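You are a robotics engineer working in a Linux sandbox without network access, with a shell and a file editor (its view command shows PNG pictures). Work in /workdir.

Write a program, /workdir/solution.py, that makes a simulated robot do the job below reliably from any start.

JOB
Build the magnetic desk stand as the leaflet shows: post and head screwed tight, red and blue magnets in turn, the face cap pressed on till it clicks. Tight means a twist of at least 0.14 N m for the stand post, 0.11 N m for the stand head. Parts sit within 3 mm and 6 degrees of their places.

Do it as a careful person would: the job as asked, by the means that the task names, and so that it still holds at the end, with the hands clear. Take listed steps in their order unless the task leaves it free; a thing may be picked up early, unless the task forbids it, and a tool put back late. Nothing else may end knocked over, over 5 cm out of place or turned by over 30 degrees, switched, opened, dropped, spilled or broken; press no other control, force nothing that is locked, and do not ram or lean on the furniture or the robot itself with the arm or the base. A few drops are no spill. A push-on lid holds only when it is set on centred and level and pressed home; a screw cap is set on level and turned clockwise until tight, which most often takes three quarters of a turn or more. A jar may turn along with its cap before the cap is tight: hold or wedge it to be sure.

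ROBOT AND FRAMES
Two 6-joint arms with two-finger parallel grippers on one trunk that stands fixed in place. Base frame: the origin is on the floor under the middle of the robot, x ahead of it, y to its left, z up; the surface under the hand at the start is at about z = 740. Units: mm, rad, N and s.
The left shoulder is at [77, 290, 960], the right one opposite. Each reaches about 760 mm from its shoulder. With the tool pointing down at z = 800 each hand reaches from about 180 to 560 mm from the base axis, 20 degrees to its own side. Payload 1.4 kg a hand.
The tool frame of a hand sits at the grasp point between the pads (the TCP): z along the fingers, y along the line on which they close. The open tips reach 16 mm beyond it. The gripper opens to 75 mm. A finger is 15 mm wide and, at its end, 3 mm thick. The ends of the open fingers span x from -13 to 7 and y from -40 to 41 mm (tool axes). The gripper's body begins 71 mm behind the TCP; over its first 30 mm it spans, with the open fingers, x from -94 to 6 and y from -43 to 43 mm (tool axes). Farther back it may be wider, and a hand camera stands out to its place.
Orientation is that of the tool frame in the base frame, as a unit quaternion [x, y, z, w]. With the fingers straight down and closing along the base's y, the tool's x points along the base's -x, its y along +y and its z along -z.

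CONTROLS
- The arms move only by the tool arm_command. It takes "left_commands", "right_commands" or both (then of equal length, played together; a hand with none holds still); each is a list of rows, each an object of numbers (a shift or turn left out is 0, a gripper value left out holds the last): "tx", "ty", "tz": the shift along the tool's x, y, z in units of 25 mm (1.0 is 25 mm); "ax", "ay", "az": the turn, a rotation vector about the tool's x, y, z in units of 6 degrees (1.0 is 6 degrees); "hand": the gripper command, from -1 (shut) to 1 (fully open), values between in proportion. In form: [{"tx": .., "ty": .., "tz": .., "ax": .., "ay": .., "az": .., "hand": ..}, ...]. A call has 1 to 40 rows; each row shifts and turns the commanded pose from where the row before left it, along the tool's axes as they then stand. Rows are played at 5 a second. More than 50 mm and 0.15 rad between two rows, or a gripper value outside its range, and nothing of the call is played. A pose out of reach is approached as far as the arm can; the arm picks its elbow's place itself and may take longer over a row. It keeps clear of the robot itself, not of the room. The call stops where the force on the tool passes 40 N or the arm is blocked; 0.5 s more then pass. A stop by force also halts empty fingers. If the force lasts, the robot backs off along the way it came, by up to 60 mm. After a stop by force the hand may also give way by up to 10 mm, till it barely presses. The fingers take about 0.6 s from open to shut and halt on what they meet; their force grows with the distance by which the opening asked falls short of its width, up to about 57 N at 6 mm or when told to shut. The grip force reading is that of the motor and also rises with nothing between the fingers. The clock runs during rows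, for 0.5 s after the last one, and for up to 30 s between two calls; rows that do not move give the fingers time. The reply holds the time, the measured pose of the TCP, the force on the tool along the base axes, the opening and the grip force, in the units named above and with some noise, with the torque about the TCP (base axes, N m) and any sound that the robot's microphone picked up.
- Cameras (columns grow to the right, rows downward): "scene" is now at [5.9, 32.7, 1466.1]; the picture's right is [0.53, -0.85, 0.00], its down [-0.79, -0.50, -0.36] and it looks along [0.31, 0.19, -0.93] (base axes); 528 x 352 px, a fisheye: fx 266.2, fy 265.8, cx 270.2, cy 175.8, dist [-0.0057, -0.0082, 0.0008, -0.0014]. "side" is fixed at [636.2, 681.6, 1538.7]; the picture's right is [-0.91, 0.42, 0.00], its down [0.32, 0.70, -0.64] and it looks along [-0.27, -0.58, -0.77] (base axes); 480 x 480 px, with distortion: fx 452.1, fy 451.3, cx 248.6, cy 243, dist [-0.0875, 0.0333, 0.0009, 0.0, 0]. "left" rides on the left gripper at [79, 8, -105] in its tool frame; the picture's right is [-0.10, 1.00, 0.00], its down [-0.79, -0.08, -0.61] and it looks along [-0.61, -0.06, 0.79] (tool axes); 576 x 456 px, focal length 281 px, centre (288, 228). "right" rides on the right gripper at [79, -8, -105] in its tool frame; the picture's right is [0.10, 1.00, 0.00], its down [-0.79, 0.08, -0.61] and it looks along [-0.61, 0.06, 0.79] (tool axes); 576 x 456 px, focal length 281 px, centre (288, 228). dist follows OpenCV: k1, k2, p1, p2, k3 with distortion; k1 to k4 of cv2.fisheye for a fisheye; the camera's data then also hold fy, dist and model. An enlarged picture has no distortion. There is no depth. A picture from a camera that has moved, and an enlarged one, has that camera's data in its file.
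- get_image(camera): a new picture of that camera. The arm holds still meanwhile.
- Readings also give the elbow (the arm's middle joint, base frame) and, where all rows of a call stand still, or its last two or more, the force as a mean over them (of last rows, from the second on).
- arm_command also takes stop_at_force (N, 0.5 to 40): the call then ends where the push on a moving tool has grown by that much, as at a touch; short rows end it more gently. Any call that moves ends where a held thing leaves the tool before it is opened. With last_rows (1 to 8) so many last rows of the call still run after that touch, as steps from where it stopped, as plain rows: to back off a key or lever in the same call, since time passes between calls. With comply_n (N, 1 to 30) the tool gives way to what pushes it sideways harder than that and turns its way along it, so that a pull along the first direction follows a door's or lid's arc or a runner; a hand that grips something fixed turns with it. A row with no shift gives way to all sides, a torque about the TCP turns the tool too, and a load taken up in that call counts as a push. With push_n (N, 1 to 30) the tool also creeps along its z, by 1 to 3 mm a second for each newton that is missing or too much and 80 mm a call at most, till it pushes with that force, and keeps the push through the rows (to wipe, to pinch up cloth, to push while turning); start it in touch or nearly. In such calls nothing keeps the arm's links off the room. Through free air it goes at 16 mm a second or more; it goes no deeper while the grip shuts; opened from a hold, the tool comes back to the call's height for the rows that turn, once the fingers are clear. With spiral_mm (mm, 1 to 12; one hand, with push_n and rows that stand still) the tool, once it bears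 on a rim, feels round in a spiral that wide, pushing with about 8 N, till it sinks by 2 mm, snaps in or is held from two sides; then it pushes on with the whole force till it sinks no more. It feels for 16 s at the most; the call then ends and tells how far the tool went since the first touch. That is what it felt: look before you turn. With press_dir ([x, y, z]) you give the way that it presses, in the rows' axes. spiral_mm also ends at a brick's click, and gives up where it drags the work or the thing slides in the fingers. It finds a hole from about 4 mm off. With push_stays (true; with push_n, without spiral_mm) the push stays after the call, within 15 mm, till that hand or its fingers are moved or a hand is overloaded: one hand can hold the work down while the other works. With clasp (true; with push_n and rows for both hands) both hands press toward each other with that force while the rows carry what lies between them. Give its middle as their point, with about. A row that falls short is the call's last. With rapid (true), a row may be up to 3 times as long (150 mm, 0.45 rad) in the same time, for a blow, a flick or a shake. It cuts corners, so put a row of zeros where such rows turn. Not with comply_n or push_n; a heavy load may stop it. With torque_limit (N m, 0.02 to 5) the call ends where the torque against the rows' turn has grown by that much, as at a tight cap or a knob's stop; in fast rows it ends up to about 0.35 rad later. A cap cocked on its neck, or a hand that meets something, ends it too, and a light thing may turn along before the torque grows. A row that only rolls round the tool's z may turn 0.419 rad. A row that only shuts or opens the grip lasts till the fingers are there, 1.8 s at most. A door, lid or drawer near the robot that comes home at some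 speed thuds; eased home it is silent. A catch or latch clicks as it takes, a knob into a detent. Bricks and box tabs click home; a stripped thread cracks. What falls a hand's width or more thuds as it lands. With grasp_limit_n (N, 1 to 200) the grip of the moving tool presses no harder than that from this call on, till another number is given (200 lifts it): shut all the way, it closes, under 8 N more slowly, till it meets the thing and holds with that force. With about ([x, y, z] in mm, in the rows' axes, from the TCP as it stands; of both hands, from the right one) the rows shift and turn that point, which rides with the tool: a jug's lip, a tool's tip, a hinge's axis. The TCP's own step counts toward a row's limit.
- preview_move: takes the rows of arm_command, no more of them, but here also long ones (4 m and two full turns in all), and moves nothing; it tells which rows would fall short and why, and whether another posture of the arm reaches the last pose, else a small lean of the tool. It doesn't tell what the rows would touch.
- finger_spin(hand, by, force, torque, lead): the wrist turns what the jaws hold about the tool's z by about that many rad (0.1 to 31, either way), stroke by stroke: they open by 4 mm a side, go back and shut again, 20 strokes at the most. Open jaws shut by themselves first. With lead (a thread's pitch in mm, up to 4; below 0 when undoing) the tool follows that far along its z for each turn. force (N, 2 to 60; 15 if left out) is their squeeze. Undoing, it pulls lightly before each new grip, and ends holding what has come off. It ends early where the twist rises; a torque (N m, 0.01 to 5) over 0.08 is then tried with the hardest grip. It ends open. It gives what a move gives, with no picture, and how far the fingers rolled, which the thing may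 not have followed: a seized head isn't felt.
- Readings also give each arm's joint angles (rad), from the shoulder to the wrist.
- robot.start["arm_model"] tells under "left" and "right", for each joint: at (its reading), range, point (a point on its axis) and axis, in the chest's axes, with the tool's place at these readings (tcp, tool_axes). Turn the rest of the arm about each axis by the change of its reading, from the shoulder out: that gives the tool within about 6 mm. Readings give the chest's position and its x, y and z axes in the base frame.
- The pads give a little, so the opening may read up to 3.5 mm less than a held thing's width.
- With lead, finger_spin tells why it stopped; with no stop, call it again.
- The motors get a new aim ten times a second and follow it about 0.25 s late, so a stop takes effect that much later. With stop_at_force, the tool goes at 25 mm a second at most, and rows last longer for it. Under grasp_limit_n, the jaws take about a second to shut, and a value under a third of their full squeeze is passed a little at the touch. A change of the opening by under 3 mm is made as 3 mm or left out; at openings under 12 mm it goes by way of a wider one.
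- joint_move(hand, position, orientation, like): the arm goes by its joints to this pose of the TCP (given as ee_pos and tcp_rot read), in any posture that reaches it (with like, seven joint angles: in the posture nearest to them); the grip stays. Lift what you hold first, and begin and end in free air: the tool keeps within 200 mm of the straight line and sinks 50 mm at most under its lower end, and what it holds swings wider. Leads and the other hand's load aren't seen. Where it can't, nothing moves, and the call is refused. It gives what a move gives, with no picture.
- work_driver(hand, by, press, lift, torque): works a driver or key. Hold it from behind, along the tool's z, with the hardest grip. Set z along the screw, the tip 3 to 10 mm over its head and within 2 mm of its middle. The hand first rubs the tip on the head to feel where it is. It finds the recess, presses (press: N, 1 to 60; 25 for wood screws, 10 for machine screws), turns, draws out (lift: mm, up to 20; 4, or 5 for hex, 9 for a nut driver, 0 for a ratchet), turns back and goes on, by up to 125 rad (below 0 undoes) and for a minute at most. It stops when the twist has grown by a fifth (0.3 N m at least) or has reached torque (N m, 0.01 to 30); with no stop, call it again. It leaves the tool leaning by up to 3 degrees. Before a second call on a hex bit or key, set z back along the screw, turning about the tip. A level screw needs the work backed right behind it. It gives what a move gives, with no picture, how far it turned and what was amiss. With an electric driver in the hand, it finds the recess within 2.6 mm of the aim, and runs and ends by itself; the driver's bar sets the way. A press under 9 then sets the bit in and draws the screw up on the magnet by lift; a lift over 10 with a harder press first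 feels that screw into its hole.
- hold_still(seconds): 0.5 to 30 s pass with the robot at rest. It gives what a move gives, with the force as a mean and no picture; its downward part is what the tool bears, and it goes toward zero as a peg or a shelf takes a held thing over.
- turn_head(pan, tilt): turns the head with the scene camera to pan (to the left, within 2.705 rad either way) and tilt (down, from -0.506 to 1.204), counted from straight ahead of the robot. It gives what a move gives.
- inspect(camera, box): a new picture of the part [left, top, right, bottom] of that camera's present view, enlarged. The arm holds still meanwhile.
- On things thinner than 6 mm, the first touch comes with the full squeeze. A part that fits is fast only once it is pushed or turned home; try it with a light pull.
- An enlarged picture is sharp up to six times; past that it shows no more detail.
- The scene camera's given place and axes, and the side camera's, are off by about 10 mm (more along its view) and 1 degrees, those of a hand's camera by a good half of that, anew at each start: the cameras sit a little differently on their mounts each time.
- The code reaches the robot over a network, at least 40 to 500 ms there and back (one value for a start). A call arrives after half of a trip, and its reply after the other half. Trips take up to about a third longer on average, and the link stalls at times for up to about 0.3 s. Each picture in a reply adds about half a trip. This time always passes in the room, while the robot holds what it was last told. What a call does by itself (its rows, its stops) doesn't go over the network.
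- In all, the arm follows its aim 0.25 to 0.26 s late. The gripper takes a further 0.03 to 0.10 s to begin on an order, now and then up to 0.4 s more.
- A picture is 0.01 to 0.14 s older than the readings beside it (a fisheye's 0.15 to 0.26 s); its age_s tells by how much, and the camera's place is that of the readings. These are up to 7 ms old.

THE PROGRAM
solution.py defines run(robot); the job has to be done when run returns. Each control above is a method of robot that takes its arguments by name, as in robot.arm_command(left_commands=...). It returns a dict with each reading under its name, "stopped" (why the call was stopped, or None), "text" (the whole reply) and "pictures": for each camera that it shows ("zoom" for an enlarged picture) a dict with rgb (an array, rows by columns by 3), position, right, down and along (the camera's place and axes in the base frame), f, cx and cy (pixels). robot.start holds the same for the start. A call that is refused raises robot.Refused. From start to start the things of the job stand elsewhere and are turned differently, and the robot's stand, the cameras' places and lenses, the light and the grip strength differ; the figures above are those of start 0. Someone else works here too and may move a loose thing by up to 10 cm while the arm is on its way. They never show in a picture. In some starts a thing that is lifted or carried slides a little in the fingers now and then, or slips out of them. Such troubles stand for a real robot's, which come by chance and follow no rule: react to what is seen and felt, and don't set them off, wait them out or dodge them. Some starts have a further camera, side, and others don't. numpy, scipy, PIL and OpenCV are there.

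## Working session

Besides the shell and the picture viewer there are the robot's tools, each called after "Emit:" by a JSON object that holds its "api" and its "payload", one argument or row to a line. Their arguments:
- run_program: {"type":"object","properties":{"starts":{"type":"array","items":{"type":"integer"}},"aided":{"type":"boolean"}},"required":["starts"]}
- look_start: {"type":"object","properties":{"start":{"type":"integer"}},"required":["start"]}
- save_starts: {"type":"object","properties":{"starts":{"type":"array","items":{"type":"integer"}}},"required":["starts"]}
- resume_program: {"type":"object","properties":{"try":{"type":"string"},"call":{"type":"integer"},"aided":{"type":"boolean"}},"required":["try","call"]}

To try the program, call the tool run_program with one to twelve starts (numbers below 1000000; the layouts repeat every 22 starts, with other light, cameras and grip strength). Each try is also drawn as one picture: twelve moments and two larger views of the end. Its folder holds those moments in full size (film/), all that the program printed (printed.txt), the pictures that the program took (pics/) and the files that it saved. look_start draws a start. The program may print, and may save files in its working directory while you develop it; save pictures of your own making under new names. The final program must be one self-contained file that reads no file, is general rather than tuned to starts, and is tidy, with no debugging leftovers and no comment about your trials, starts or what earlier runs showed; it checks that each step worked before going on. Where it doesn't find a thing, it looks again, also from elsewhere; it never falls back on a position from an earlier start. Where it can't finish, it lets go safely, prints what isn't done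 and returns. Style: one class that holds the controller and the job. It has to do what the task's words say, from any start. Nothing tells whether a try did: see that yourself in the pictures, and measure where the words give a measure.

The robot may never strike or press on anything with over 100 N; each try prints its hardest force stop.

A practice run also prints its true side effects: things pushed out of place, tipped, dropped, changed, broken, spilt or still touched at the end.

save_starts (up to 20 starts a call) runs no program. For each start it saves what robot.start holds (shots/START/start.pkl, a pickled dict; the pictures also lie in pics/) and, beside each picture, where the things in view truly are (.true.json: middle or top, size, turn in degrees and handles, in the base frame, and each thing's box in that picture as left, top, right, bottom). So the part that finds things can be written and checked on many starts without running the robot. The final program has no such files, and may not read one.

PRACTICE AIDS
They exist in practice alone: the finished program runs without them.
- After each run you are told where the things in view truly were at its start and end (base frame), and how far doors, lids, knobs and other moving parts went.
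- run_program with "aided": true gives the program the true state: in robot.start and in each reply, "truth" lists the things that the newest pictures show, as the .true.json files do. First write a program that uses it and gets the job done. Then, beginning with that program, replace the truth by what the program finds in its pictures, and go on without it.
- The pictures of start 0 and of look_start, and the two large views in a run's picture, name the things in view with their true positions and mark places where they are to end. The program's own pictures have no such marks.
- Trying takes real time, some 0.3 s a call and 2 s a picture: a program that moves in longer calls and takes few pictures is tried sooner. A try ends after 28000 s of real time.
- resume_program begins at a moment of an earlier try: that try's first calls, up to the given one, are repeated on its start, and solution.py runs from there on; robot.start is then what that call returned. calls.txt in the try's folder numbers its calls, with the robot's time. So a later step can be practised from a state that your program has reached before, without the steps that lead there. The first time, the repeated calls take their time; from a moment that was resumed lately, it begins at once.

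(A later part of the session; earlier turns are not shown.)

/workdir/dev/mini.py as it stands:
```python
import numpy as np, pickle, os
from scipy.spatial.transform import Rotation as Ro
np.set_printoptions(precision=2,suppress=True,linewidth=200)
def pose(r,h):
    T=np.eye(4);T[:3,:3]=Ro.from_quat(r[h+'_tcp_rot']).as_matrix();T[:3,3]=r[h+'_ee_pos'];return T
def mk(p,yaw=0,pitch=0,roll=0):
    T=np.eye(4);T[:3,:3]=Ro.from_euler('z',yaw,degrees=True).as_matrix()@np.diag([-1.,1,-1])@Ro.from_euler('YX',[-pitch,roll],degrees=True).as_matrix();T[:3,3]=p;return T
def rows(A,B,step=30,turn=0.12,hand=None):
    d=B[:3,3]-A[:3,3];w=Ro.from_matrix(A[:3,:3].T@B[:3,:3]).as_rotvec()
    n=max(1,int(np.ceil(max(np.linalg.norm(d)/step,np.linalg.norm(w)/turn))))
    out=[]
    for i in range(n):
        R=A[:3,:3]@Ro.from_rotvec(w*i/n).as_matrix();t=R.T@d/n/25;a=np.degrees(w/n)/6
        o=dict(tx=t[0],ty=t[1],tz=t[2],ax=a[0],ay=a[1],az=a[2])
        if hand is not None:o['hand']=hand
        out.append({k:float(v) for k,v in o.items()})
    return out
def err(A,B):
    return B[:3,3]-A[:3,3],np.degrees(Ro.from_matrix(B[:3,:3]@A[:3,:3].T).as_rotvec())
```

```bash
cd /workdir; cat runs/005_start0/printed.txt | grep -v '^right_\|^chest'; ls runs/005_start0/pics | head -20
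```

```text
/workdir/runs/005_start0 True
cmd [400. 200. 900.] err [-9.4 -0.5  2.5] [0.11 1.26 0.8 ] F [-2.4, 1.0, -1.5] [-0.03, 0.03, 0.05] 1.9 [] [0.258, 0.497, 0.0, 1.515, 1.152, 1.567, 0.272]
t: 1.9
left_ee_pos: [390.6, 199.5, 902.5]
left_tcp_rot: [-0.007, 1.0, 0.001, -0.011]
left_wrist_force: [-2.4, 1.0, -1.5]
left_moment: [-0.03, 0.03, 0.05]
left_gripper_width: 75.1
left_finger_force: 0.0
left_joint angles: [0.258, 0.497, 0.0, 1.515, 1.152, 1.567, 0.272]
left_elbow: [200.9, 263.0, 1191.9]
left joints allow a turn about the tool's z of: [2.443, -1.745]
head pan, tilt: [0.562, 1.201]
cmd [400. 200. 900.] err [-7.1 -0.5  3.1] [0.   0.8  0.34] F [-3.2, 0.1, -0.9] [0.0, 0.06, -0.01] 3.0 [] [0.258, 0.497, 0.0, 1.51, 1.147, 1.567, 0.264]
cmd [400. 200. 900.] err [-7.1 -0.5  3.1] [0.   0.8  0.34] F [-2.4, 0.7, -0.6] [0.0, 0.06, 0.02] 4.0 [] [0.258, 0.497, 0.0, 1.51, 1.147, 1.567, 0.264]
cmd [400. 200. 900.] err [-7.1 -0.5  3.1] [0.   0.8  0.34] F [-1.8, 0.0, -1.0] [0.04, 0.02, 0.02] 5.0 [] [0.258, 0.497, 0.0, 1.51, 1.147, 1.567, 0.264]
hold [-7.1 -0.5  3.1] [0.   0.8  0.34]
0.03, -0.03, -0.01]
head pan, tilt: [0.562, 1.201]
cmd [401. 200. 900.] err [-6.6 -0.7  3.9] [-0.11  0.46  0.34] F [-2.7, 0.1, -0.1] [-0.03, 0.05, 0.0] 8.9 [] [0.258, 0.497, 0.0, 1.506, 1.147, 1.567, 0.262]
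cmd [402. 200. 900.] err [-7.4 -0.8  3.6] [-0.11  0.57  0.23] F [-2.9, -0.6, 0.0] [0.01, 0.02, 0.02] 9.9 [] [0.258, 0.499, 0.0, 1.504, 1.147, 1.567, 0.262]
cmd [403. 200. 900.] err [-6.  -1.5  3.9] [-0.11  0.34  0.23] F [-4.1, 1.1, -0.7] [0.0, 0.01, 0.03] 10.9 [] [0.258, 0.504, 0.0, 1.496, 1.147, 1.567, 0.262]
cmd [404. 200. 900.] err [-6.9 -1.5  3.5] [-0.11  0.46  0.23] F [-2.4, 0.9, -0.3] [-0.02, 0.05, 0.02] 12.0 [] [0.258, 0.506, 0.0, 1.494, 1.147, 1.567, 0.262]
cmd [406. 200. 900.] err [-6.8 -1.7  2.9] [-0.23  0.34  0.23] F [-3.8, 0.5, -0.3] [0.02, 0.03, 0.01] 13.1 [] [0.258, 0.513, 0.0, 1.485, 1.147, 1.567, 0.262]
cmd [405. 200. 900.] err [-5.9 -1.7  3. ] [-0.23  0.34  0.23] F [-3.4, 0.5, -0.3] [0.0, 0.0, 0.05] 14.1 [] [0.258, 0.513, 0.0, 1.485, 1.147, 1.567, 0.262]
cmd [404. 200. 900.] err [-4.8 -1.8  3. ] [-0.23  0.23  0.23] F [-1.4, -0.3, 0.0] [0.01, -0.02, 0.03] 15.1 [] [0.258, 0.511, 0.0, 1.485, 1.147, 1.567, 0.262]
cmd [403. 200. 900.] err [-3.7 -1.9  3.1] [-0.23  0.23  0.23] F [-1.6, 0.1, 0.2] [-0.04, 0.05, 0.06] 16.1 [] [0.258, 0.511, 0.0, 1.485, 1.147, 1.567, 0.262]
cmd [402. 200. 900.] err [-2.4 -2.   3.2] [-0.23  0.11  0.23] F [-0.3, -0.5, 0.0] [-0.01, 0.04, 0.01] 17.1 [] [0.258, 0.511, 0.0, 1.485, 1.145, 1.567, 0.262]
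cmd [400. 200. 900.] err [-0.1 -2.1  3.3] [-0.23  0.    0.23] F [1.5, -0.7, 0.8] [0.0, 0.05, 0.0] 18.2 [] [0.258, 0.511, 0.0, 1.485, 1.143, 1.567, 0.262]
cmd [400. 201. 900.] err [ 0.  -3.1  3.3] [-0.23  0.    0.23] F [0.9, -0.3, 0.3] [-0.01, 0.04, 0.0] 19.3 [] [0.258, 0.511, 0.0, 1.485, 1.143, 1.567, 0.262]
cmd [400. 202. 900.] err [ 0.1 -4.   3.3] [-0.23  0.    0.23] F [1.0, 0.1, 0.1] [-0.02, 0.04, 0.05] 20.3 [] [0.258, 0.511, 0.0, 1.485, 1.143, 1.567, 0.26]
cmd [400. 203. 900.] err [ 0.4 -3.8  3. ] [-0.23  0.    0.11] F [0.4, -0.3, 1.1] [-0.04, 0.03, 0.05] 21.3 [] [0.255, 0.511, 0.0, 1.485, 1.143, 1.567, 0.257]
cmd [400. 204. 900.] err [ 0.3 -4.2  2.5] [-0.23  0.    0.11] F [0.5, -1.5, 1.2] [-0.02, 0.01, 0.03] 22.3 [] [0.253, 0.511, 0.0, 1.489, 1.141, 1.567, 0.255]
cmd [400. 206. 900.] err [ 1.  -3.2  2.6] [-0.23  0.    0.23] F [1.6, -0.7, 0.8] [-0.02, 0.0, 0.05] 23.3 [] [0.246, 0.511, 0.0, 1.489, 1.14, 1.567, 0.25]
cmd [400. 205. 900.] err [ 0.9 -2.3  2.6] [-0.23  0.    0.11] F [0.6, -0.7, 1.0] [0.02, 0.02, 0.04] 24.4 [] [0.246, 0.511, 0.0, 1.489, 1.14, 1.567, 0.248]
cmd [400. 204. 900.] err [ 1.  -1.8  2.6] [-0.23  0.    0.11] F [1.1, 0.0, 0.4] [0.04, 0.0, -0.02] 25.4 [] [0.246, 0.511, 0.0, 1.489, 1.14, 1.567, 0.248]
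cmd [400. 203. 900.] err [ 0.9 -1.1  2.6] [-0.23  0.    0.11] F [1.0, 0.1, 1.0] [0.01, 0.02, 0.0] 26.4 [] [0.248, 0.511, 0.0, 1.489, 1.14, 1.567, 0.248]
cmd [400. 202. 900.] err [ 0.9 -0.5  2.2] [-0.23  0.    0.  ] F [1.4, -0.3, 0.2] [0.03, 0.04, -0.02] 27.5 [] [0.25, 0.511, 0.0, 1.491, 1.14, 1.567, 0.25]
cmd [400. 200. 900.] err [0.6 0.6 2.3] [-0.23  0.   -0.11] F [1.2, 0.1, 1.0] [0.05, 0.02, 0.01] 28.5 [] [0.251, 0.511, 0.0, 1.489, 1.14, 1.567, 0.25]
cmd [400. 200. 901.] err [0.6 0.6 1.3] [-0.23  0.   -0.11] F [0.6, 0.3, -0.1] [0.0, 0.04, -0.02] 29.5 [] [0.251, 0.511, 0.0, 1.489, 1.14, 1.567, 0.25]
cmd [400. 200. 902.] err [0.4 0.5 0.3] [-0.23  0.   -0.11] F [0.9, -0.3, -0.2] [0.02, -0.02, 0.02] 30.5 [] [0.251, 0.511, 0.0, 1.489, 1.14, 1.567, 0.25]
cmd [400. 200. 903.] err [ 0.3  0.6 -0.6] [-0.23  0.11 -0.11] F [-1.0, 0.2, -0.2] [-0.04, 0.02, -0.03] 31.5 [] [0.251, 0.511, 0.0, 1.489, 1.141, 1.567, 0.25]
cmd [400. 200. 904.] err [ 0.2  0.6 -1.5] [-0.23  0.11 -0.11] F [0.7, 0.5, 0.4] [-0.01, -0.06, -0.04] 32.5 [] [0.251, 0.511, 0.0, 1.489, 1.141, 1.567, 0.25]
cmd [400. 200. 906.] err [-0.1  0.7 -3.5] [-0.23  0.23 -0.11] F [-0.6, 1.0, 0.2] [-0.03, -0.05, 0.0] 33.5 [] [0.251, 0.511, 0.0, 1.489, 1.143, 1.567, 0.25]
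cmd [400. 200. 905.] err [ 0.   0.7 -2.5] [-0.23  0.11 -0.11] F [-0.7, 0.8, 0.4] [-0.02, -0.01, 0.03] 34.6 [] [0.251, 0.511, 0.0, 1.489, 1.141, 1.567, 0.25]
cmd [400. 200. 904.] err [ 0.1  0.7 -1.6] [-0.23  0.11 -0.11] F [0.2, 0.1, 0.0] [-0.02, -0.01, -0.05] 35.6 [] [0.251, 0.511, 0.0, 1.489, 1.141, 1.567, 0.25]
cmd [400. 200. 903.] err [ 0.3  0.6 -0.7] [-0.23  0.11 -0.11] F [1.0, -0.3, 0.0] [-0.05, 0.02, 0.0] 36.7 [] [0.251, 0.511, 0.0, 1.489, 1.141, 1.567, 0.25]
cmd [400. 200. 902.] err [0.3 0.6 0.3] [-0.23  0.11 -0.11] F [-0.1, 0.1, 0.1] [0.07, -0.04, 0.0] 37.7 [] [0.251, 0.511, 0.0, 1.489, 1.141, 1.567, 0.25]
cmd [400. 200. 900.] err [0.5 0.6 2.4] [-0.23  0.   -0.11] F [0.0, 0.7, 0.7] [-0.01, 0.01, -0.04] 38.7 [] [0.251, 0.511, 0.0, 1.489, 1.14, 1.567, 0.25]
cmd [500. 100. 900.] err [-10.9   3.4   2.7] [-0.2   1.68 -1.22] F [-2.7, 0.6, -0.1] [0.01, 0.04, 0.0] 40.5 [] [0.45, 0.613, 0.0, 1.335, 0.819, 1.733, 0.401]
cmd [500. 100. 900.] err [-6.6  3.2  3.7] [-0.1   0.51 -0.61] F [-2.7, 1.5, -0.2] [0.01, 0.06, -0.01] 41.5 [] [0.452, 0.613, 0.0, 1.335, 0.803, 1.747, 0.405]
cmd [400. 200. 900.] err [ 6.1  0.6 -7.6] [ 1.02  0.06 -1.59] F [3.2, -0.8, -0.5] [0.01, 0.0, -0.07] 44.5 [] [0.175, 0.436, 0.0, 1.639, 1.07, 1.588, 1.194]
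cmd [400. 200. 900.] err [ 4.1  0.3 -7.7] [ 0.85  0.36 -0.92] F [2.8, -1.1, 0.5] [0.02, -0.04, -0.02] 45.5 [] [0.175, 0.431, 0.0, 1.648, 1.07, 1.585, 1.206]
left hand would fall short: row 4, 5, 6, 7, 8, 9 (row 4: joint 4 at its end (1 is at the shoulder); short by 7.0 mm and 0.017 rad; no clear posture reaches the last pose from here) dict_keys(['stopped', 'text', 'left hand would fall short', 'pictures'])
8, 0.0, 1.557, 1.408, 1.56, 0.473]
head pan, tilt: [0.562, 1.201]
[ 1.3 -1.5  1.2] [ 0.23 -0.92  4.81]
cmd [400. 200. 900.] err [0.5 1.7 1.4] [ 0.34 -0.92  0.8 ] F [-1.9, -0.2, -0.6] [0.0, -0.02, 0.03] 48.2 [] [0.253, 0.499, 0.0, 1.51, 1.119, 1.58, 0.267]
cmd [400. 200. 900.] err [0.5 1.7 1.4] [ 0.34 -0.92  0.8 ] F [-1.3, 0.4, -0.1] [0.0, -0.04, 0.04] 49.2 [] [0.253, 0.499, 0.0, 1.51, 1.119, 1.58, 0.267]
000_left.json
000_left.png
000_right.json
000_right.png
000_scene.json
000_scene.png
000_side.json
000_side.png
```

```bash
cd /workdir
cat dev/mini.py - > solution.py <<'E'
def run(robot):
    C={h:pose(robot.start,h) for h in('left','right')}
    log=[]
    def go(h,B,hand=None):
        r=robot.arm_command(**{h+'_commands':rows(C[h],B,hand=hand)+[{}]*3});C[h]=B.copy();return r
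    def shot(h,tag,P=None,half=60):
        r=robot.hold_still(seconds=0.5)
        if P is None: c=robot.get_image(camera=h)['pictures'][h]
        else:
            T=pose(r,h);cp=T[:3,:3]@[79,8 if h=='left' else -8,-105]+T[:3,3]
            s=1 if h=='left' else -1
            A=T[:3,:3]@np.array([[-.1*s,1,0],[-.79,-.08*s,-.61],[-.61,-.06*s,.79]]).T
            q=A.T@(np.array(P)-cp);u=q[:2]/q[2]*281+[288,228]
            c=robot.inspect(camera=h,box=[int(u[0]-half),int(u[1]-half),int(u[0]+half),int(u[1]+half)])['pictures']['zoom']
        log.append((tag,h,r,c))
    go('left',mk([450,120,950]))
    go('left',mk([480,50,860]));shot('left','foot');shot('left','foot',[480,50,775],100)
    go('left',mk([480,50,850],0,25));shot('left','foot',[480,50,775],110)
    go('left',mk([400,185,900]));go('left',mk([400,185,810]));shot('left','ballast',[410,185,760],70)
    go('left',mk([470,185,880],0,35));shot('left','post',[515,185,800],110)
    go('left',mk([420,300,900]));go('left',mk([365,315,800]));shot('left','ring',[365,315,757],50)
    go('left',mk([500,374,830],0,25));shot('left','cover',[530,374,760],100)
    go('left',mk([400,300,950]))
    go('right',mk([500,-100,900]));go('right',mk([530,-94,820]));shot('right','head',[543,-94,765],65)
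    go('right',mk([510,-94,830],0,35));shot('right','head',[543,-94,765],65)
    go('right',mk([540,-243,830],0,35));shot('right','cap',[572,-243,760],65)
    go('right',mk([400,-216,850]));go('right',mk([400,-216,800]));shot('right','mag',[400,-216,758],40)
    for g in (1,0,-0.6,-1):
        go('right',mk([400,-160,830]),g);shot('right','fing%s'%g)
    shot('right','tips',[400,-160,830],50)
    pickle.dump(log,open('log.pkl','wb'))
E
```

```text
(no output)
```

Emit:
{"api": "run_program", "payload": {
  "starts": [0]
}}

```text
start 0: the program ran to its end; ended at 74 s after 52 calls; force stops 0; side effects: none; picture: runs/006_start0/film.png
truly, at the start (base frame, mm): ballast weight middle [345.0, 185.0, 759.0], turned -87.0 degrees; ballast weight middle [410.0, 185.0, 759.0], turned -94.0 degrees; foot cover middle [530.0, 374.0, 764.0], turned -153.0 degrees; trim ring middle [365.0, 315.0, 757.0], turned -90.0 degrees; red magnet middle [608.0, 64.0, 746.0], turned 130.0 degrees; blue magnet middle [437.0, -108.0, 758.0], turned 151.0 degrees; red magnet middle [411.0, -69.0, 758.0], turned 22.0 degrees; blue magnet middle [298.0, -106.0, 758.0], turned -91.0 degrees; red magnet middle [400.0, -216.0, 758.0], turned -90.0 degrees; blue magnet middle [340.0, -216.0, 758.0], turned -90.0 degrees; stand post middle [515.0, 185.0, 800.0], turned -90.0 degrees; stand head middle [543.0, -94.0, 763.0], turned 141.0 degrees; face cap middle [572.0, -243.0, 760.0], turned -43.0 degrees; desk stand pallet middle [440.0, 50.0, 751.0], turned -90.0 degrees; stand foot middle [480.0, 50.0, 780.0], turned -90.0 degrees
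truly, at the end (base frame, mm): ballast weight middle [345.0, 185.0, 759.0], turned -87.0 degrees; ballast weight middle [410.0, 185.0, 759.0], turned -94.0 degrees; foot cover middle [530.0, 374.0, 764.0], turned -153.0 degrees; trim ring middle [365.0, 315.0, 757.0], turned -90.0 degrees; red magnet middle [608.0, 64.0, 746.0], turned 130.0 degrees; blue magnet middle [437.0, -108.0, 758.0], turned 151.0 degrees; red magnet middle [411.0, -69.0, 758.0], turned 22.0 degrees; blue magnet middle [298.0, -106.0, 758.0], turned -91.0 degrees; red magnet middle [400.0, -216.0, 758.0], turned -90.0 degrees; blue magnet middle [340.0, -216.0, 758.0], turned -90.0 degrees; stand post middle [515.0, 185.0, 800.0], turned -90.0 degrees; stand head middle [543.0, -94.0, 763.0], turned 141.0 degrees; face cap middle [572.0, -243.0, 760.0], turned -43.0 degrees; desk stand pallet middle [440.0, 50.0, 751.0], turned -90.0 degrees; stand foot middle [480.0, 50.0, 780.0], turned -90.0 degrees; desk stand leaflet middle [746.0, 27.0, 873.0], turned -85.0 degrees
```

```bash
cd /workdir; cat > tools/mont.py <<'E'
import sys,glob
from PIL import Image,ImageDraw
def mont(files,cols=3,w=576,out='/workdir/v/m.png'):
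    ims=[Image.open(f).convert('RGB') if isinstance(f,str) else Image.fromarray(f) for f in files]
    ims=[i.resize((w,int(i.height*w/i.width)),Image.LANCZOS) if i.width!=w else i for i in ims]
    h=max(i.height for i in ims);n=len(ims)
    W=Image.new('RGB',(w*min(cols,n),h*((n+cols-1)//cols)))
    for k,i in enumerate(ims):
        if isinstance(files[k],str): ImageDraw.Draw(i).text((3,3),files[k].split('/')[-1],fill=(255,255,0))
        W.paste(i,((k%cols)*w,(k//cols)*h))
    W.save(out)
if __name__=='__main__':
    mont(sys.argv[3:],int(sys.argv[1]),int(sys.argv[2]))
E
ls runs/006_start0/pics | grep png | tr '\n' ' '; python3 tools/mont.py 3 576 $(ls runs/006_start0/pics/*zoom.png | head -9)
```

```text
000_left.png 000_right.png 000_scene.png 000_side.png 005_left.png 007_zoom.png 011_zoom.png 016_zoom.png 020_zoom.png 025_zoom.png 029_zoom.png 035_zoom.png 039_zoom.png 043_zoom.png 048_zoom.png 052_right.png 055_right.png 059_right.png 062_right.png 065_zoom.png 
```

View /workdir/v/m.png

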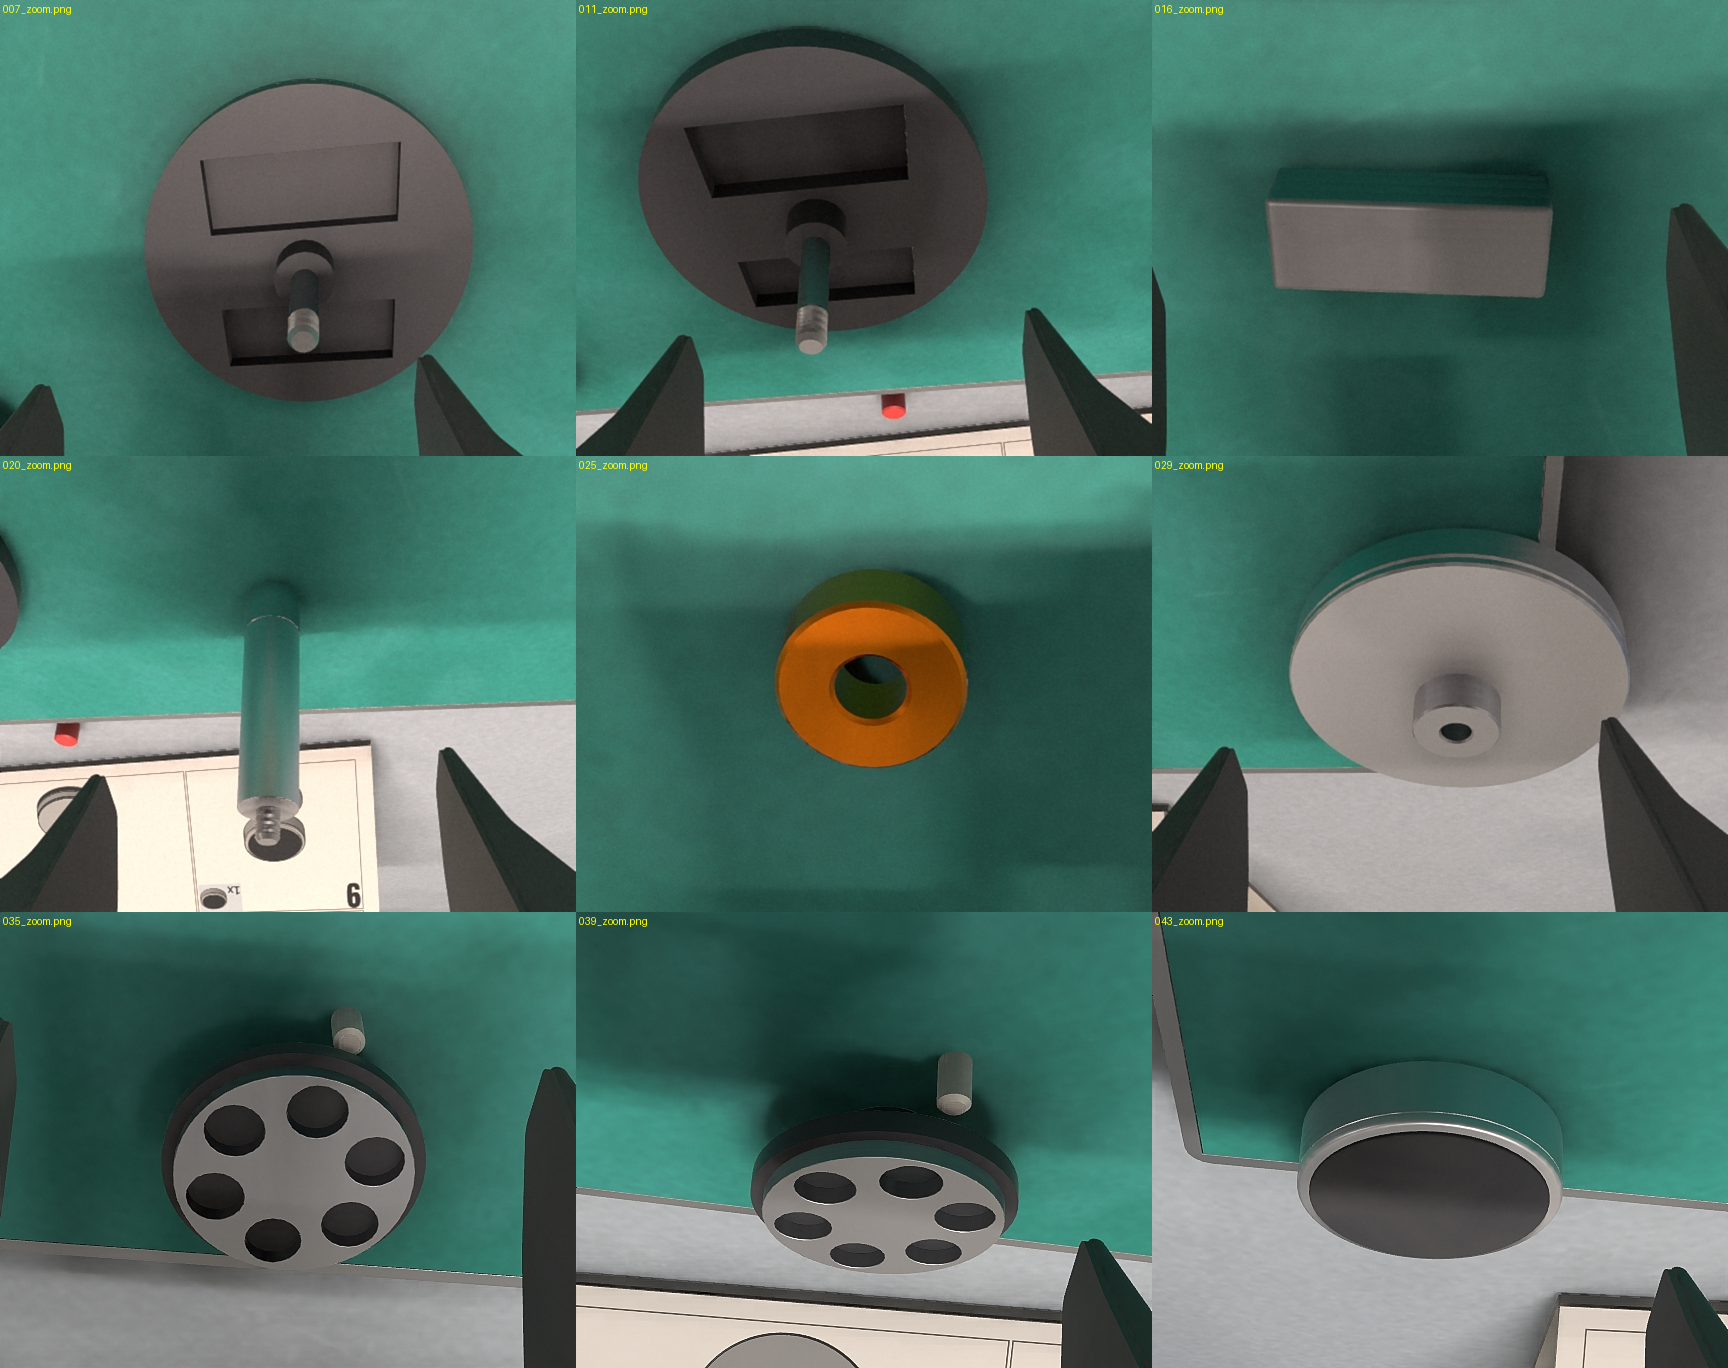

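```bash
cd /workdir; cd runs/006_start0/pics; python3 /workdir/tools/mont.py 3 576 048_zoom.png 052_right.png 055_right.png 059_right.png 062_right.png 065_zoom.png; cd /workdir; python3 -c "
import pickle,numpy as np
from scipy.spatial.transform import Rotation as Ro
np.set_printoptions(precision=3,suppress=True,linewidth=200)
for s in range(0,24,4):
  d=pickle.load(open(f'shots/{s}/start.pkl','rb'))
  for h in('left','right'):
    c=d['pictures'][h];R=Ro.from_quat(d[h+'_tcp_rot']).as_matrix();p=np.array(d[h+'_ee_pos'])
    C=np.array([c['right'],c['down'],c['along']]).T
    print(s,h,R.T@(c['position']-p),(R.T@C)[:,2],(R.T@C)[:,0],c['f'],c['cx'],c['cy'],d['arm_model'][h]['point'][0],d['chest position'])
  print('   scene',d['pictures']['scene']['position'],d['pictures']['scene']['f'],d['head pan, tilt'])
for tag,h,r,c in pickle.load(open('runs/006_start0/log.pkl','rb')): print(tag,r[h+'_gripper_width'],r[h+'_finger_force'],c['f'],c['cx'],c['cy'],c['rgb'].shape)
"
```

```text
0 left [  78.652    8.249 -105.28 ] [-0.609 -0.062  0.791] [-0.1    0.995  0.001] 281.0 288.0 228.0 [60.0, 300.0, -40.9] [0.0, 0.1, 960.1]
0 right [  78.6    -7.64 -105.38] [-0.608  0.059  0.792] [ 0.095  0.995 -0.002] 281.0 288.0 228.0 [60.0, -300.0, -40.9] [0.0, 0.1, 960.1]
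   scene [   5.9   32.7 1466.1] 266.2 [0.562, 1.201]
4 left [  78.51     8.407 -105.005] [-0.608 -0.059  0.792] [-0.098  0.995 -0.001] 281.0 288.0 228.0 [60.0, 300.0, -40.9] [0.0, 0.0, 960.0]
4 right [  79.045   -7.522 -105.308] [-0.608  0.059  0.792] [ 0.097  0.995 -0.   ] 281.0 288.0 228.0 [60.0, -300.0, -40.9] [0.0, 0.0, 960.0]
   scene [  21.8   47.6 1485.7] 266.2 [0.613, 0.93]
8 left [  78.393    8.478 -104.874] [-0.607 -0.061  0.792] [-0.1    0.995  0.   ] 281.0 288.0 228.0 [60.0, 300.0, -40.9] [0.0, -0.0, 960.0]
8 right [  79.049   -7.435 -105.186] [-0.608  0.058  0.792] [0.095 0.995 0.   ] 281.0 288.0 228.0 [60.0, -300.0, -40.9] [0.0, -0.0, 960.0]
   scene [  46.3   17.4 1501.6] 266.2 [0.187, 0.75]
12 left [  78.597    8.342 -105.041] [-0.609 -0.059  0.791] [-0.098  0.995 -0.001] 281.0 288.0 228.0 [60.0, 300.0, -40.9] [-0.0, -0.1, 959.8]
12 right [  78.985   -7.67  -105.612] [-0.608  0.06   0.792] [ 0.098  0.995 -0.   ] 281.0 288.0 228.0 [60.0, -300.0, -40.9] [-0.0, -0.1, 959.8]
   scene [  35.8   12.6 1485.5] 266.2 [0.154, 0.932]
16 left [  78.679    8.221 -105.129] [-0.609 -0.06   0.791] [-0.098  0.995 -0.   ] 281.0 288.0 228.0 [60.0, 300.0, -40.9] [-0.1, -0.1, 960.0]
16 right [  79.166   -7.412 -105.583] [-0.609  0.059  0.791] [ 0.095  0.995 -0.001] 281.0 288.0 228.0 [60.0, -300.0, -40.9] [-0.1, -0.1, 960.0]
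   scene [  25.    25.  1477.5] 266.2 [0.339, 1.033]
20 left [  78.942    8.177 -105.001] [-0.61  -0.058  0.791] [-0.096  0.995 -0.   ] 281.0 288.0 228.0 [60.0, 300.0, -40.9] [0.1, -0.0, 960.0]
20 right [  79.313   -7.497 -105.03 ] [-0.609  0.062  0.791] [ 0.098  0.995 -0.002] 281.0 288.0 228.0 [60.0, -300.0, -40.9] [0.1, -0.0, 960.0]
   scene [  12.3   19.  1466.1] 266.2 [0.314, 1.201]
foot 75.1 0.0 281.0 288.0 228.0 (456, 576, 3)
foot 75.1 0.1 640.6 251.5 453.7 (456, 576, 3)
foot 75.1 0.1 582.4 298.4 398.0 (456, 576, 3)
ballast 75.1 0.1 915.2 281.5 345.3 (456, 576, 3)
post 75.1 0.1 582.4 288.0 381.4 (456, 576, 3)
ring 75.1 0.0 1281.2 288.0 342.0 (456, 576, 3)
cover 75.1 0.0 640.6 283.4 360.2 (456, 576, 3)
head 75.1 0.1 985.5 288.0 249.0 (456, 576, 3)
head 75.1 0.2 985.5 249.4 420.9 (456, 576, 3)
cap 75.1 0.1 985.5 256.4 449.0 (456, 576, 3)
mag 75.1 0.0 1601.5 208.2 336.3 (456, 576, 3)
fing1 75.1 0.0 281.0 288.0 228.0 (456, 576, 3)
fing0 38.1 0.0 281.0 288.0 228.0 (456, 576, 3)
fing-0.6 15.0 0.1 281.0 288.0 228.0 (456, 576, 3)
fing-1 0.0 44.3 281.0 288.0 228.0 (456, 576, 3)
tips 0.0 43.6 1281.2 224.2 77.5 (456, 576, 3)
```

View /workdir/v/m.png

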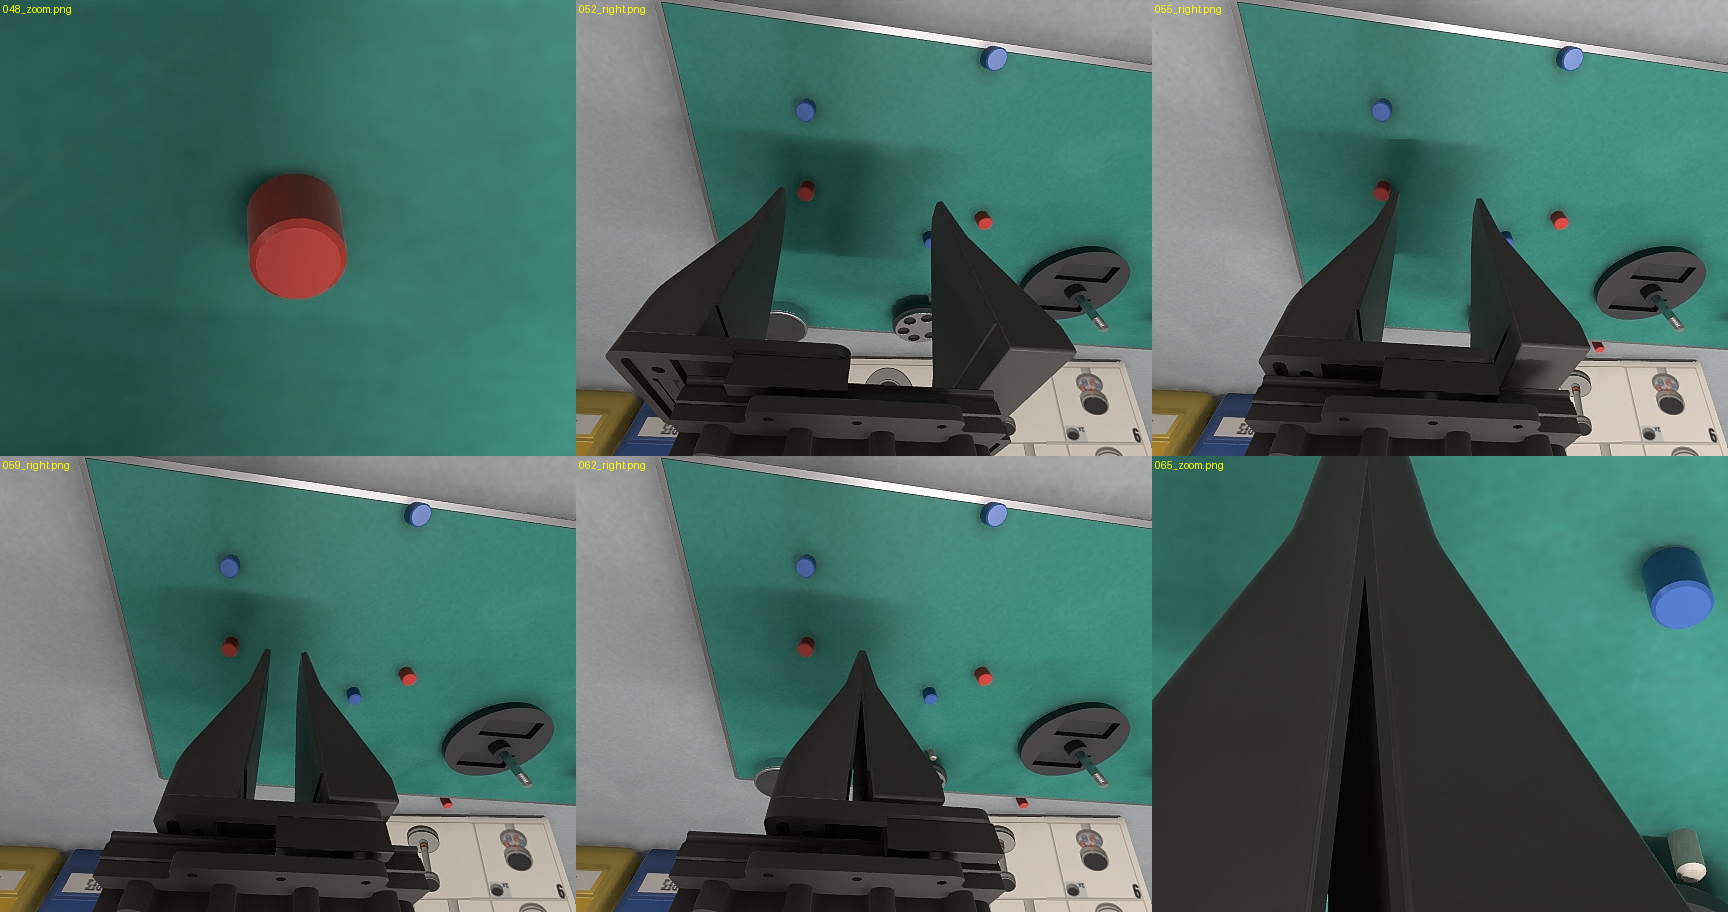

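```bash
cd /workdir; cat > dev/kin.py <<'E'
import numpy as np
from scipy.spatial.transform import Rotation as Ro
SIDE={'left':1,'right':-1}
def rx(a):c,s=np.cos(a),np.sin(a);return np.array([[1,0,0],[0,c,-s],[0,s,c]])
def ry(a):c,s=np.cos(a),np.sin(a);return np.array([[c,0,s],[0,1,0],[-s,0,c]])
def rz(a):c,s=np.cos(a),np.sin(a);return np.array([[c,-s,0],[s,c,0],[0,0,1]])
def canon(h,q):
    s=SIDE[h];return np.array([-s*q[0],q[1],q[3],q[4],s*(q[5]-np.pi/2),-s*q[6]])
def fk(h,a,P=(264,245,60,73.9,44.5,166.2)):
    R=rz(a[0]);p=np.array([60,300*SIDE[h],960.])+R@[20,0,0]
    R=R@ry(a[1]);p=p+R@[0,0,P[0]]
    R=R@ry(a[2]);p=p+R@[-P[2],0,P[1]]
    R=R@ry(a[3]);p=p+R@[0,0,P[3]]
    R=R@rx(-a[4])@rz(a[5]);p=p+R@[P[4],0,P[5]]
    T=np.eye(4);T[:3,:3]=R;T[:3,3]=p;return T
def ik(h,T):
    R=T[:3,:3];w=T[:3,3]-R@[44.5,0,166.2]-[60,300*SIDE[h],960]
    a0=np.arctan2(w[1],w[0]);L=rz(-a0)@R;z=L[:,2]
    a4=np.arcsin(z[1]);pit=np.arctan2(z[0],z[2])%(2*np.pi)
    M=(ry(pit)@rx(-a4)).T@L;a5=np.arctan2(M[1,0],M[0,0])
    r=np.hypot(w[0],w[1])-20-73.9*np.sin(pit);u=w[2]-73.9*np.cos(pit)
    l2=np.hypot(245,60);c=(r*r+u*u-264**2-l2**2)/(2*264*l2)
    if abs(c)>1:return None
    e=np.arccos(c);a1=np.arctan2(r,u)-np.arctan2(l2*np.sin(e),264+l2*c);a2=e+np.arctan2(60,245)
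    return np.array([a0,a1,a2,pit-a1-a2,a4,a5])
E
python3 - <<'E'
import sys;sys.path.insert(0,'dev')
from kin import *;from mini import *
from scipy.optimize import least_squares
D=[]
for s in range(24):
    d=pickle.load(open(f'shots/{s}/start.pkl','rb'))
    for h in SIDE:
        m=d['arm_model'][h];T=np.eye(4);T[:3,:3]=np.array(m['tool_axes']).T;T[:3,3]=np.array(m['tcp'])+[0,0,960]
        D.append((h,canon(h,m['at']),T))
n=len(D)
for tag,h,r,c in pickle.load(open('runs/006_start0/log.pkl','rb')): D.append((h,canon(h,r[h+'_joint angles']),pose(r,h)))
f=lambda P:np.concatenate([fk(h,a,P)[:3,3]-T[:3,3] for h,a,T in D[:n]])
r=least_squares(f,[264,245,60,73.9,44.5,166.2]);print(r.x,np.abs(r.fun).max(),np.abs(f([264,245,60,73.9,44.5,166.2])).max())
for h,a,T in D[:3]+D[n:n+10]: print(*err(T,fk(h,a)),np.degrees(ik(h,T)-a))
E
```

```text
[264.02 244.97  60.04  73.61  44.   166.75] 0.0725329151973142 0.5498535236732209
[-0.54 -0.03  0.18] [0. 0. 0.] [ 0.05  0.09 -0.08 -0.02  0.    0.05]
[-0.45 -0.05  0.2 ] [ 0. -0. -0.] [-0.03  0.09 -0.06 -0.03 -0.   -0.03]
[-0.48 -0.05  0.24] [ 0. -0. -0.] [ 0.05  0.09 -0.04 -0.05 -0.    0.05]
[-0.45  0.12 -0.06] [ 0.02  0.11 -0.01] [ 0.    0.04 -0.11 -0.04  0.04 -0.01]
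[-0.45  0.12 -0.06] [ 0.02  0.11 -0.01] [ 0.    0.04 -0.11 -0.04  0.04 -0.01]
[-0.41 -0.21  0.17] [ 0.02 -0.01 -0.05] [ 0.05  0.06 -0.07  0.   -0.01 -0.01]
[-0.01  0.21  0.48] [ 0.02 -0.08  0.06] [-0.02  0.13 -0.08  0.02 -0.04  0.04]
[-0.9  -0.23 -0.36] [ 0.01  0.02 -0.1 ] [ 0.07  0.11 -0.24  0.11  0.01 -0.03]
[-0.7   0.27  0.05] [ 0.03 -0.02 -0.06] [-0.03  0.14 -0.21  0.09 -0.03 -0.09]
[-0.95 -0.14  0.02] [0.02 0.1  0.  ] [ 0.01  0.12 -0.17 -0.05 -0.04 -0.  ]
[-0.25 -0.57 -0.  ] [-0.04 -0.07 -0.06] [ 0.03  0.46 -0.9   0.48  0.06 -0.02]
[-0.42 -0.12 -0.27] [ 0.04  0.14 -0.09] [ 0.02 -0.02  0.02 -0.13 -0.06 -0.11]
[-1.08  0.04 -0.18] [-0.01  0.05 -0.04] [-0.03  0.15 -0.26  0.06  0.05 -0.06]
```

```bash
cd /workdir; sed -i 's/73\.9/73.6/g; s/44\.5/44.0/g; s/166\.2/166.75/g' dev/kin.py; cat dev/mini.py dev/kin.py - > solution.py <<'E'
def run(robot):
    C={h:pose(robot.start,h) for h in('left','right')}
    log=[]
    def go(h,B,hand=None):
        R=rows(C[h],B,hand=hand)+[{}]*3
        r=robot.arm_command(**{h+'_commands':R});C[h]=B.copy();return r
    def proj(h,T,P):
        cp=T[:3,:3]@[79,8 if h=='left' else -8,-105]+T[:3,3]
        s=1 if h=='left' else -1
        A=T[:3,:3]@np.array([[-.1*s,1,0],[-.79,-.08*s,-.61],[-.61,-.06*s,.79]]).T
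        q=A.T@(np.array(P)-cp);return q[:2]/q[2]*281+[288,228]
    def shot(h,tag,P=None,half=60):
        r=robot.hold_still(seconds=0.5)
        if P is None: c=robot.get_image(camera=h)['pictures'][h]
        else:
            u=proj(h,pose(r,h),P)
            c=robot.inspect(camera=h,box=[int(u[0]-half),int(u[1]-half),int(u[0]+half),int(u[1]+half)])['pictures']['zoom']
        log.append((tag,h,r,c))
    # left camera looks level along -y at the right hand
    go('right',mk([330,-230,980]))
    go('left',mk([330,200,1000],-90,0))
    go('left',mk([330,0,980],-90,52))
    for yaw,g in ((0,1),(0,-1),(45,-0.6),(90,-0.6),(90,1),(-45,1)):
        go('right',mk([330,-190,970],yaw),g)
        shot('left','all');shot('left','tips',[330,-190,975],40)
    pickle.dump(log,open('log.pkl','wb'))
E
python3 - <<'E'
import sys;sys.path.insert(0,'dev')
from kin import *;from mini import *
for h,T in [('left',mk([330,0,980],-90,52)),('left',mk([330,200,1000],-90,0))]+[('right',mk([330,-190,970],y)) for y in(0,45,90,-45)]: print(np.degrees(ik(h,T)))
E
```

```text
[-35.93   4.65 109.83  28.6  -39.65  40.35]
[-28.07   7.5   92.03  80.47   0.    61.93]
[19.31 13.26 92.   74.74  0.   19.31]
[ 25.11  13.22  92.05  74.73   0.   -19.89]
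[ 29.7    8.46  97.75  73.79   0.   -60.3 ]
[14.68  8.55 97.64 73.8   0.   59.68]
```

Emit:
{"api": "run_program", "payload": {
  "starts": [3]
}}

```text
start 3: the program ran to its end; ended at 37 s after 33 calls; force stops 0; side effects: none; picture: runs/007_start3/film.png
truly, at the start (base frame, mm): ballast weight middle [345.0, 135.0, 759.0], turned -87.0 degrees; ballast weight middle [410.0, 135.0, 759.0], turned -94.0 degrees; foot cover middle [478.0, 293.0, 764.0], turned 71.0 degrees; trim ring middle [365.0, 265.0, 757.0], turned -90.0 degrees; red magnet middle [585.0, 34.0, 758.0], turned 152.0 degrees; blue magnet middle [335.0, 34.0, 758.0], turned 154.0 degrees; red magnet middle [508.0, -72.0, 758.0], turned -45.0 degrees; blue magnet middle [431.0, -132.0, 758.0], turned 158.0 degrees; red magnet middle [400.0, -266.0, 758.0], turned -90.0 degrees; blue magnet middle [340.0, -266.0, 758.0], turned -90.0 degrees; stand post middle [515.0, 135.0, 800.0], turned -90.0 degrees; stand head middle [486.0, -217.0, 763.0], turned 93.0 degrees; face cap middle [547.0, -291.0, 760.0], turned -90.0 degrees; desk stand pallet middle [440.0, 0.0, 751.0], turned -90.0 degrees; stand foot middle [480.0, 0.0, 780.0], turned -90.0 degrees
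truly, at the end (base frame, mm): ballast weight middle [345.0, 135.0, 759.0], turned -87.0 degrees; ballast weight middle [410.0, 135.0, 759.0], turned -94.0 degrees; foot cover middle [478.0, 293.0, 764.0], turned 71.0 degrees; trim ring middle [365.0, 265.0, 757.0], turned -90.0 degrees; red magnet middle [585.0, 34.0, 758.0], turned 152.0 degrees; blue magnet middle [335.0, 34.0, 758.0], turned 154.0 degrees; red magnet middle [508.0, -72.0, 758.0], turned -45.0 degrees; blue magnet middle [431.0, -132.0, 758.0], turned 158.0 degrees; red magnet middle [400.0, -266.0, 758.0], turned -90.0 degrees; blue magnet middle [340.0, -266.0, 758.0], turned -90.0 degrees; stand post middle [515.0, 135.0, 800.0], turned -90.0 degrees; stand head middle [486.0, -217.0, 763.0], turned 93.0 degrees; face cap middle [547.0, -291.0, 760.0], turned -90.0 degrees; desk stand pallet middle [440.0, 0.0, 751.0], turned -90.0 degrees; stand foot middle [480.0, 0.0, 780.0], turned -90.0 degrees; desk stand leaflet middle [718.0, -1.0, 873.0], turned -87.0 degrees
```

```bash
cd /workdir/runs/007_start3/pics; python3 /workdir/tools/mont.py 4 500 $(ls *.png | grep -v ^000)
```

```text
(no output)
```

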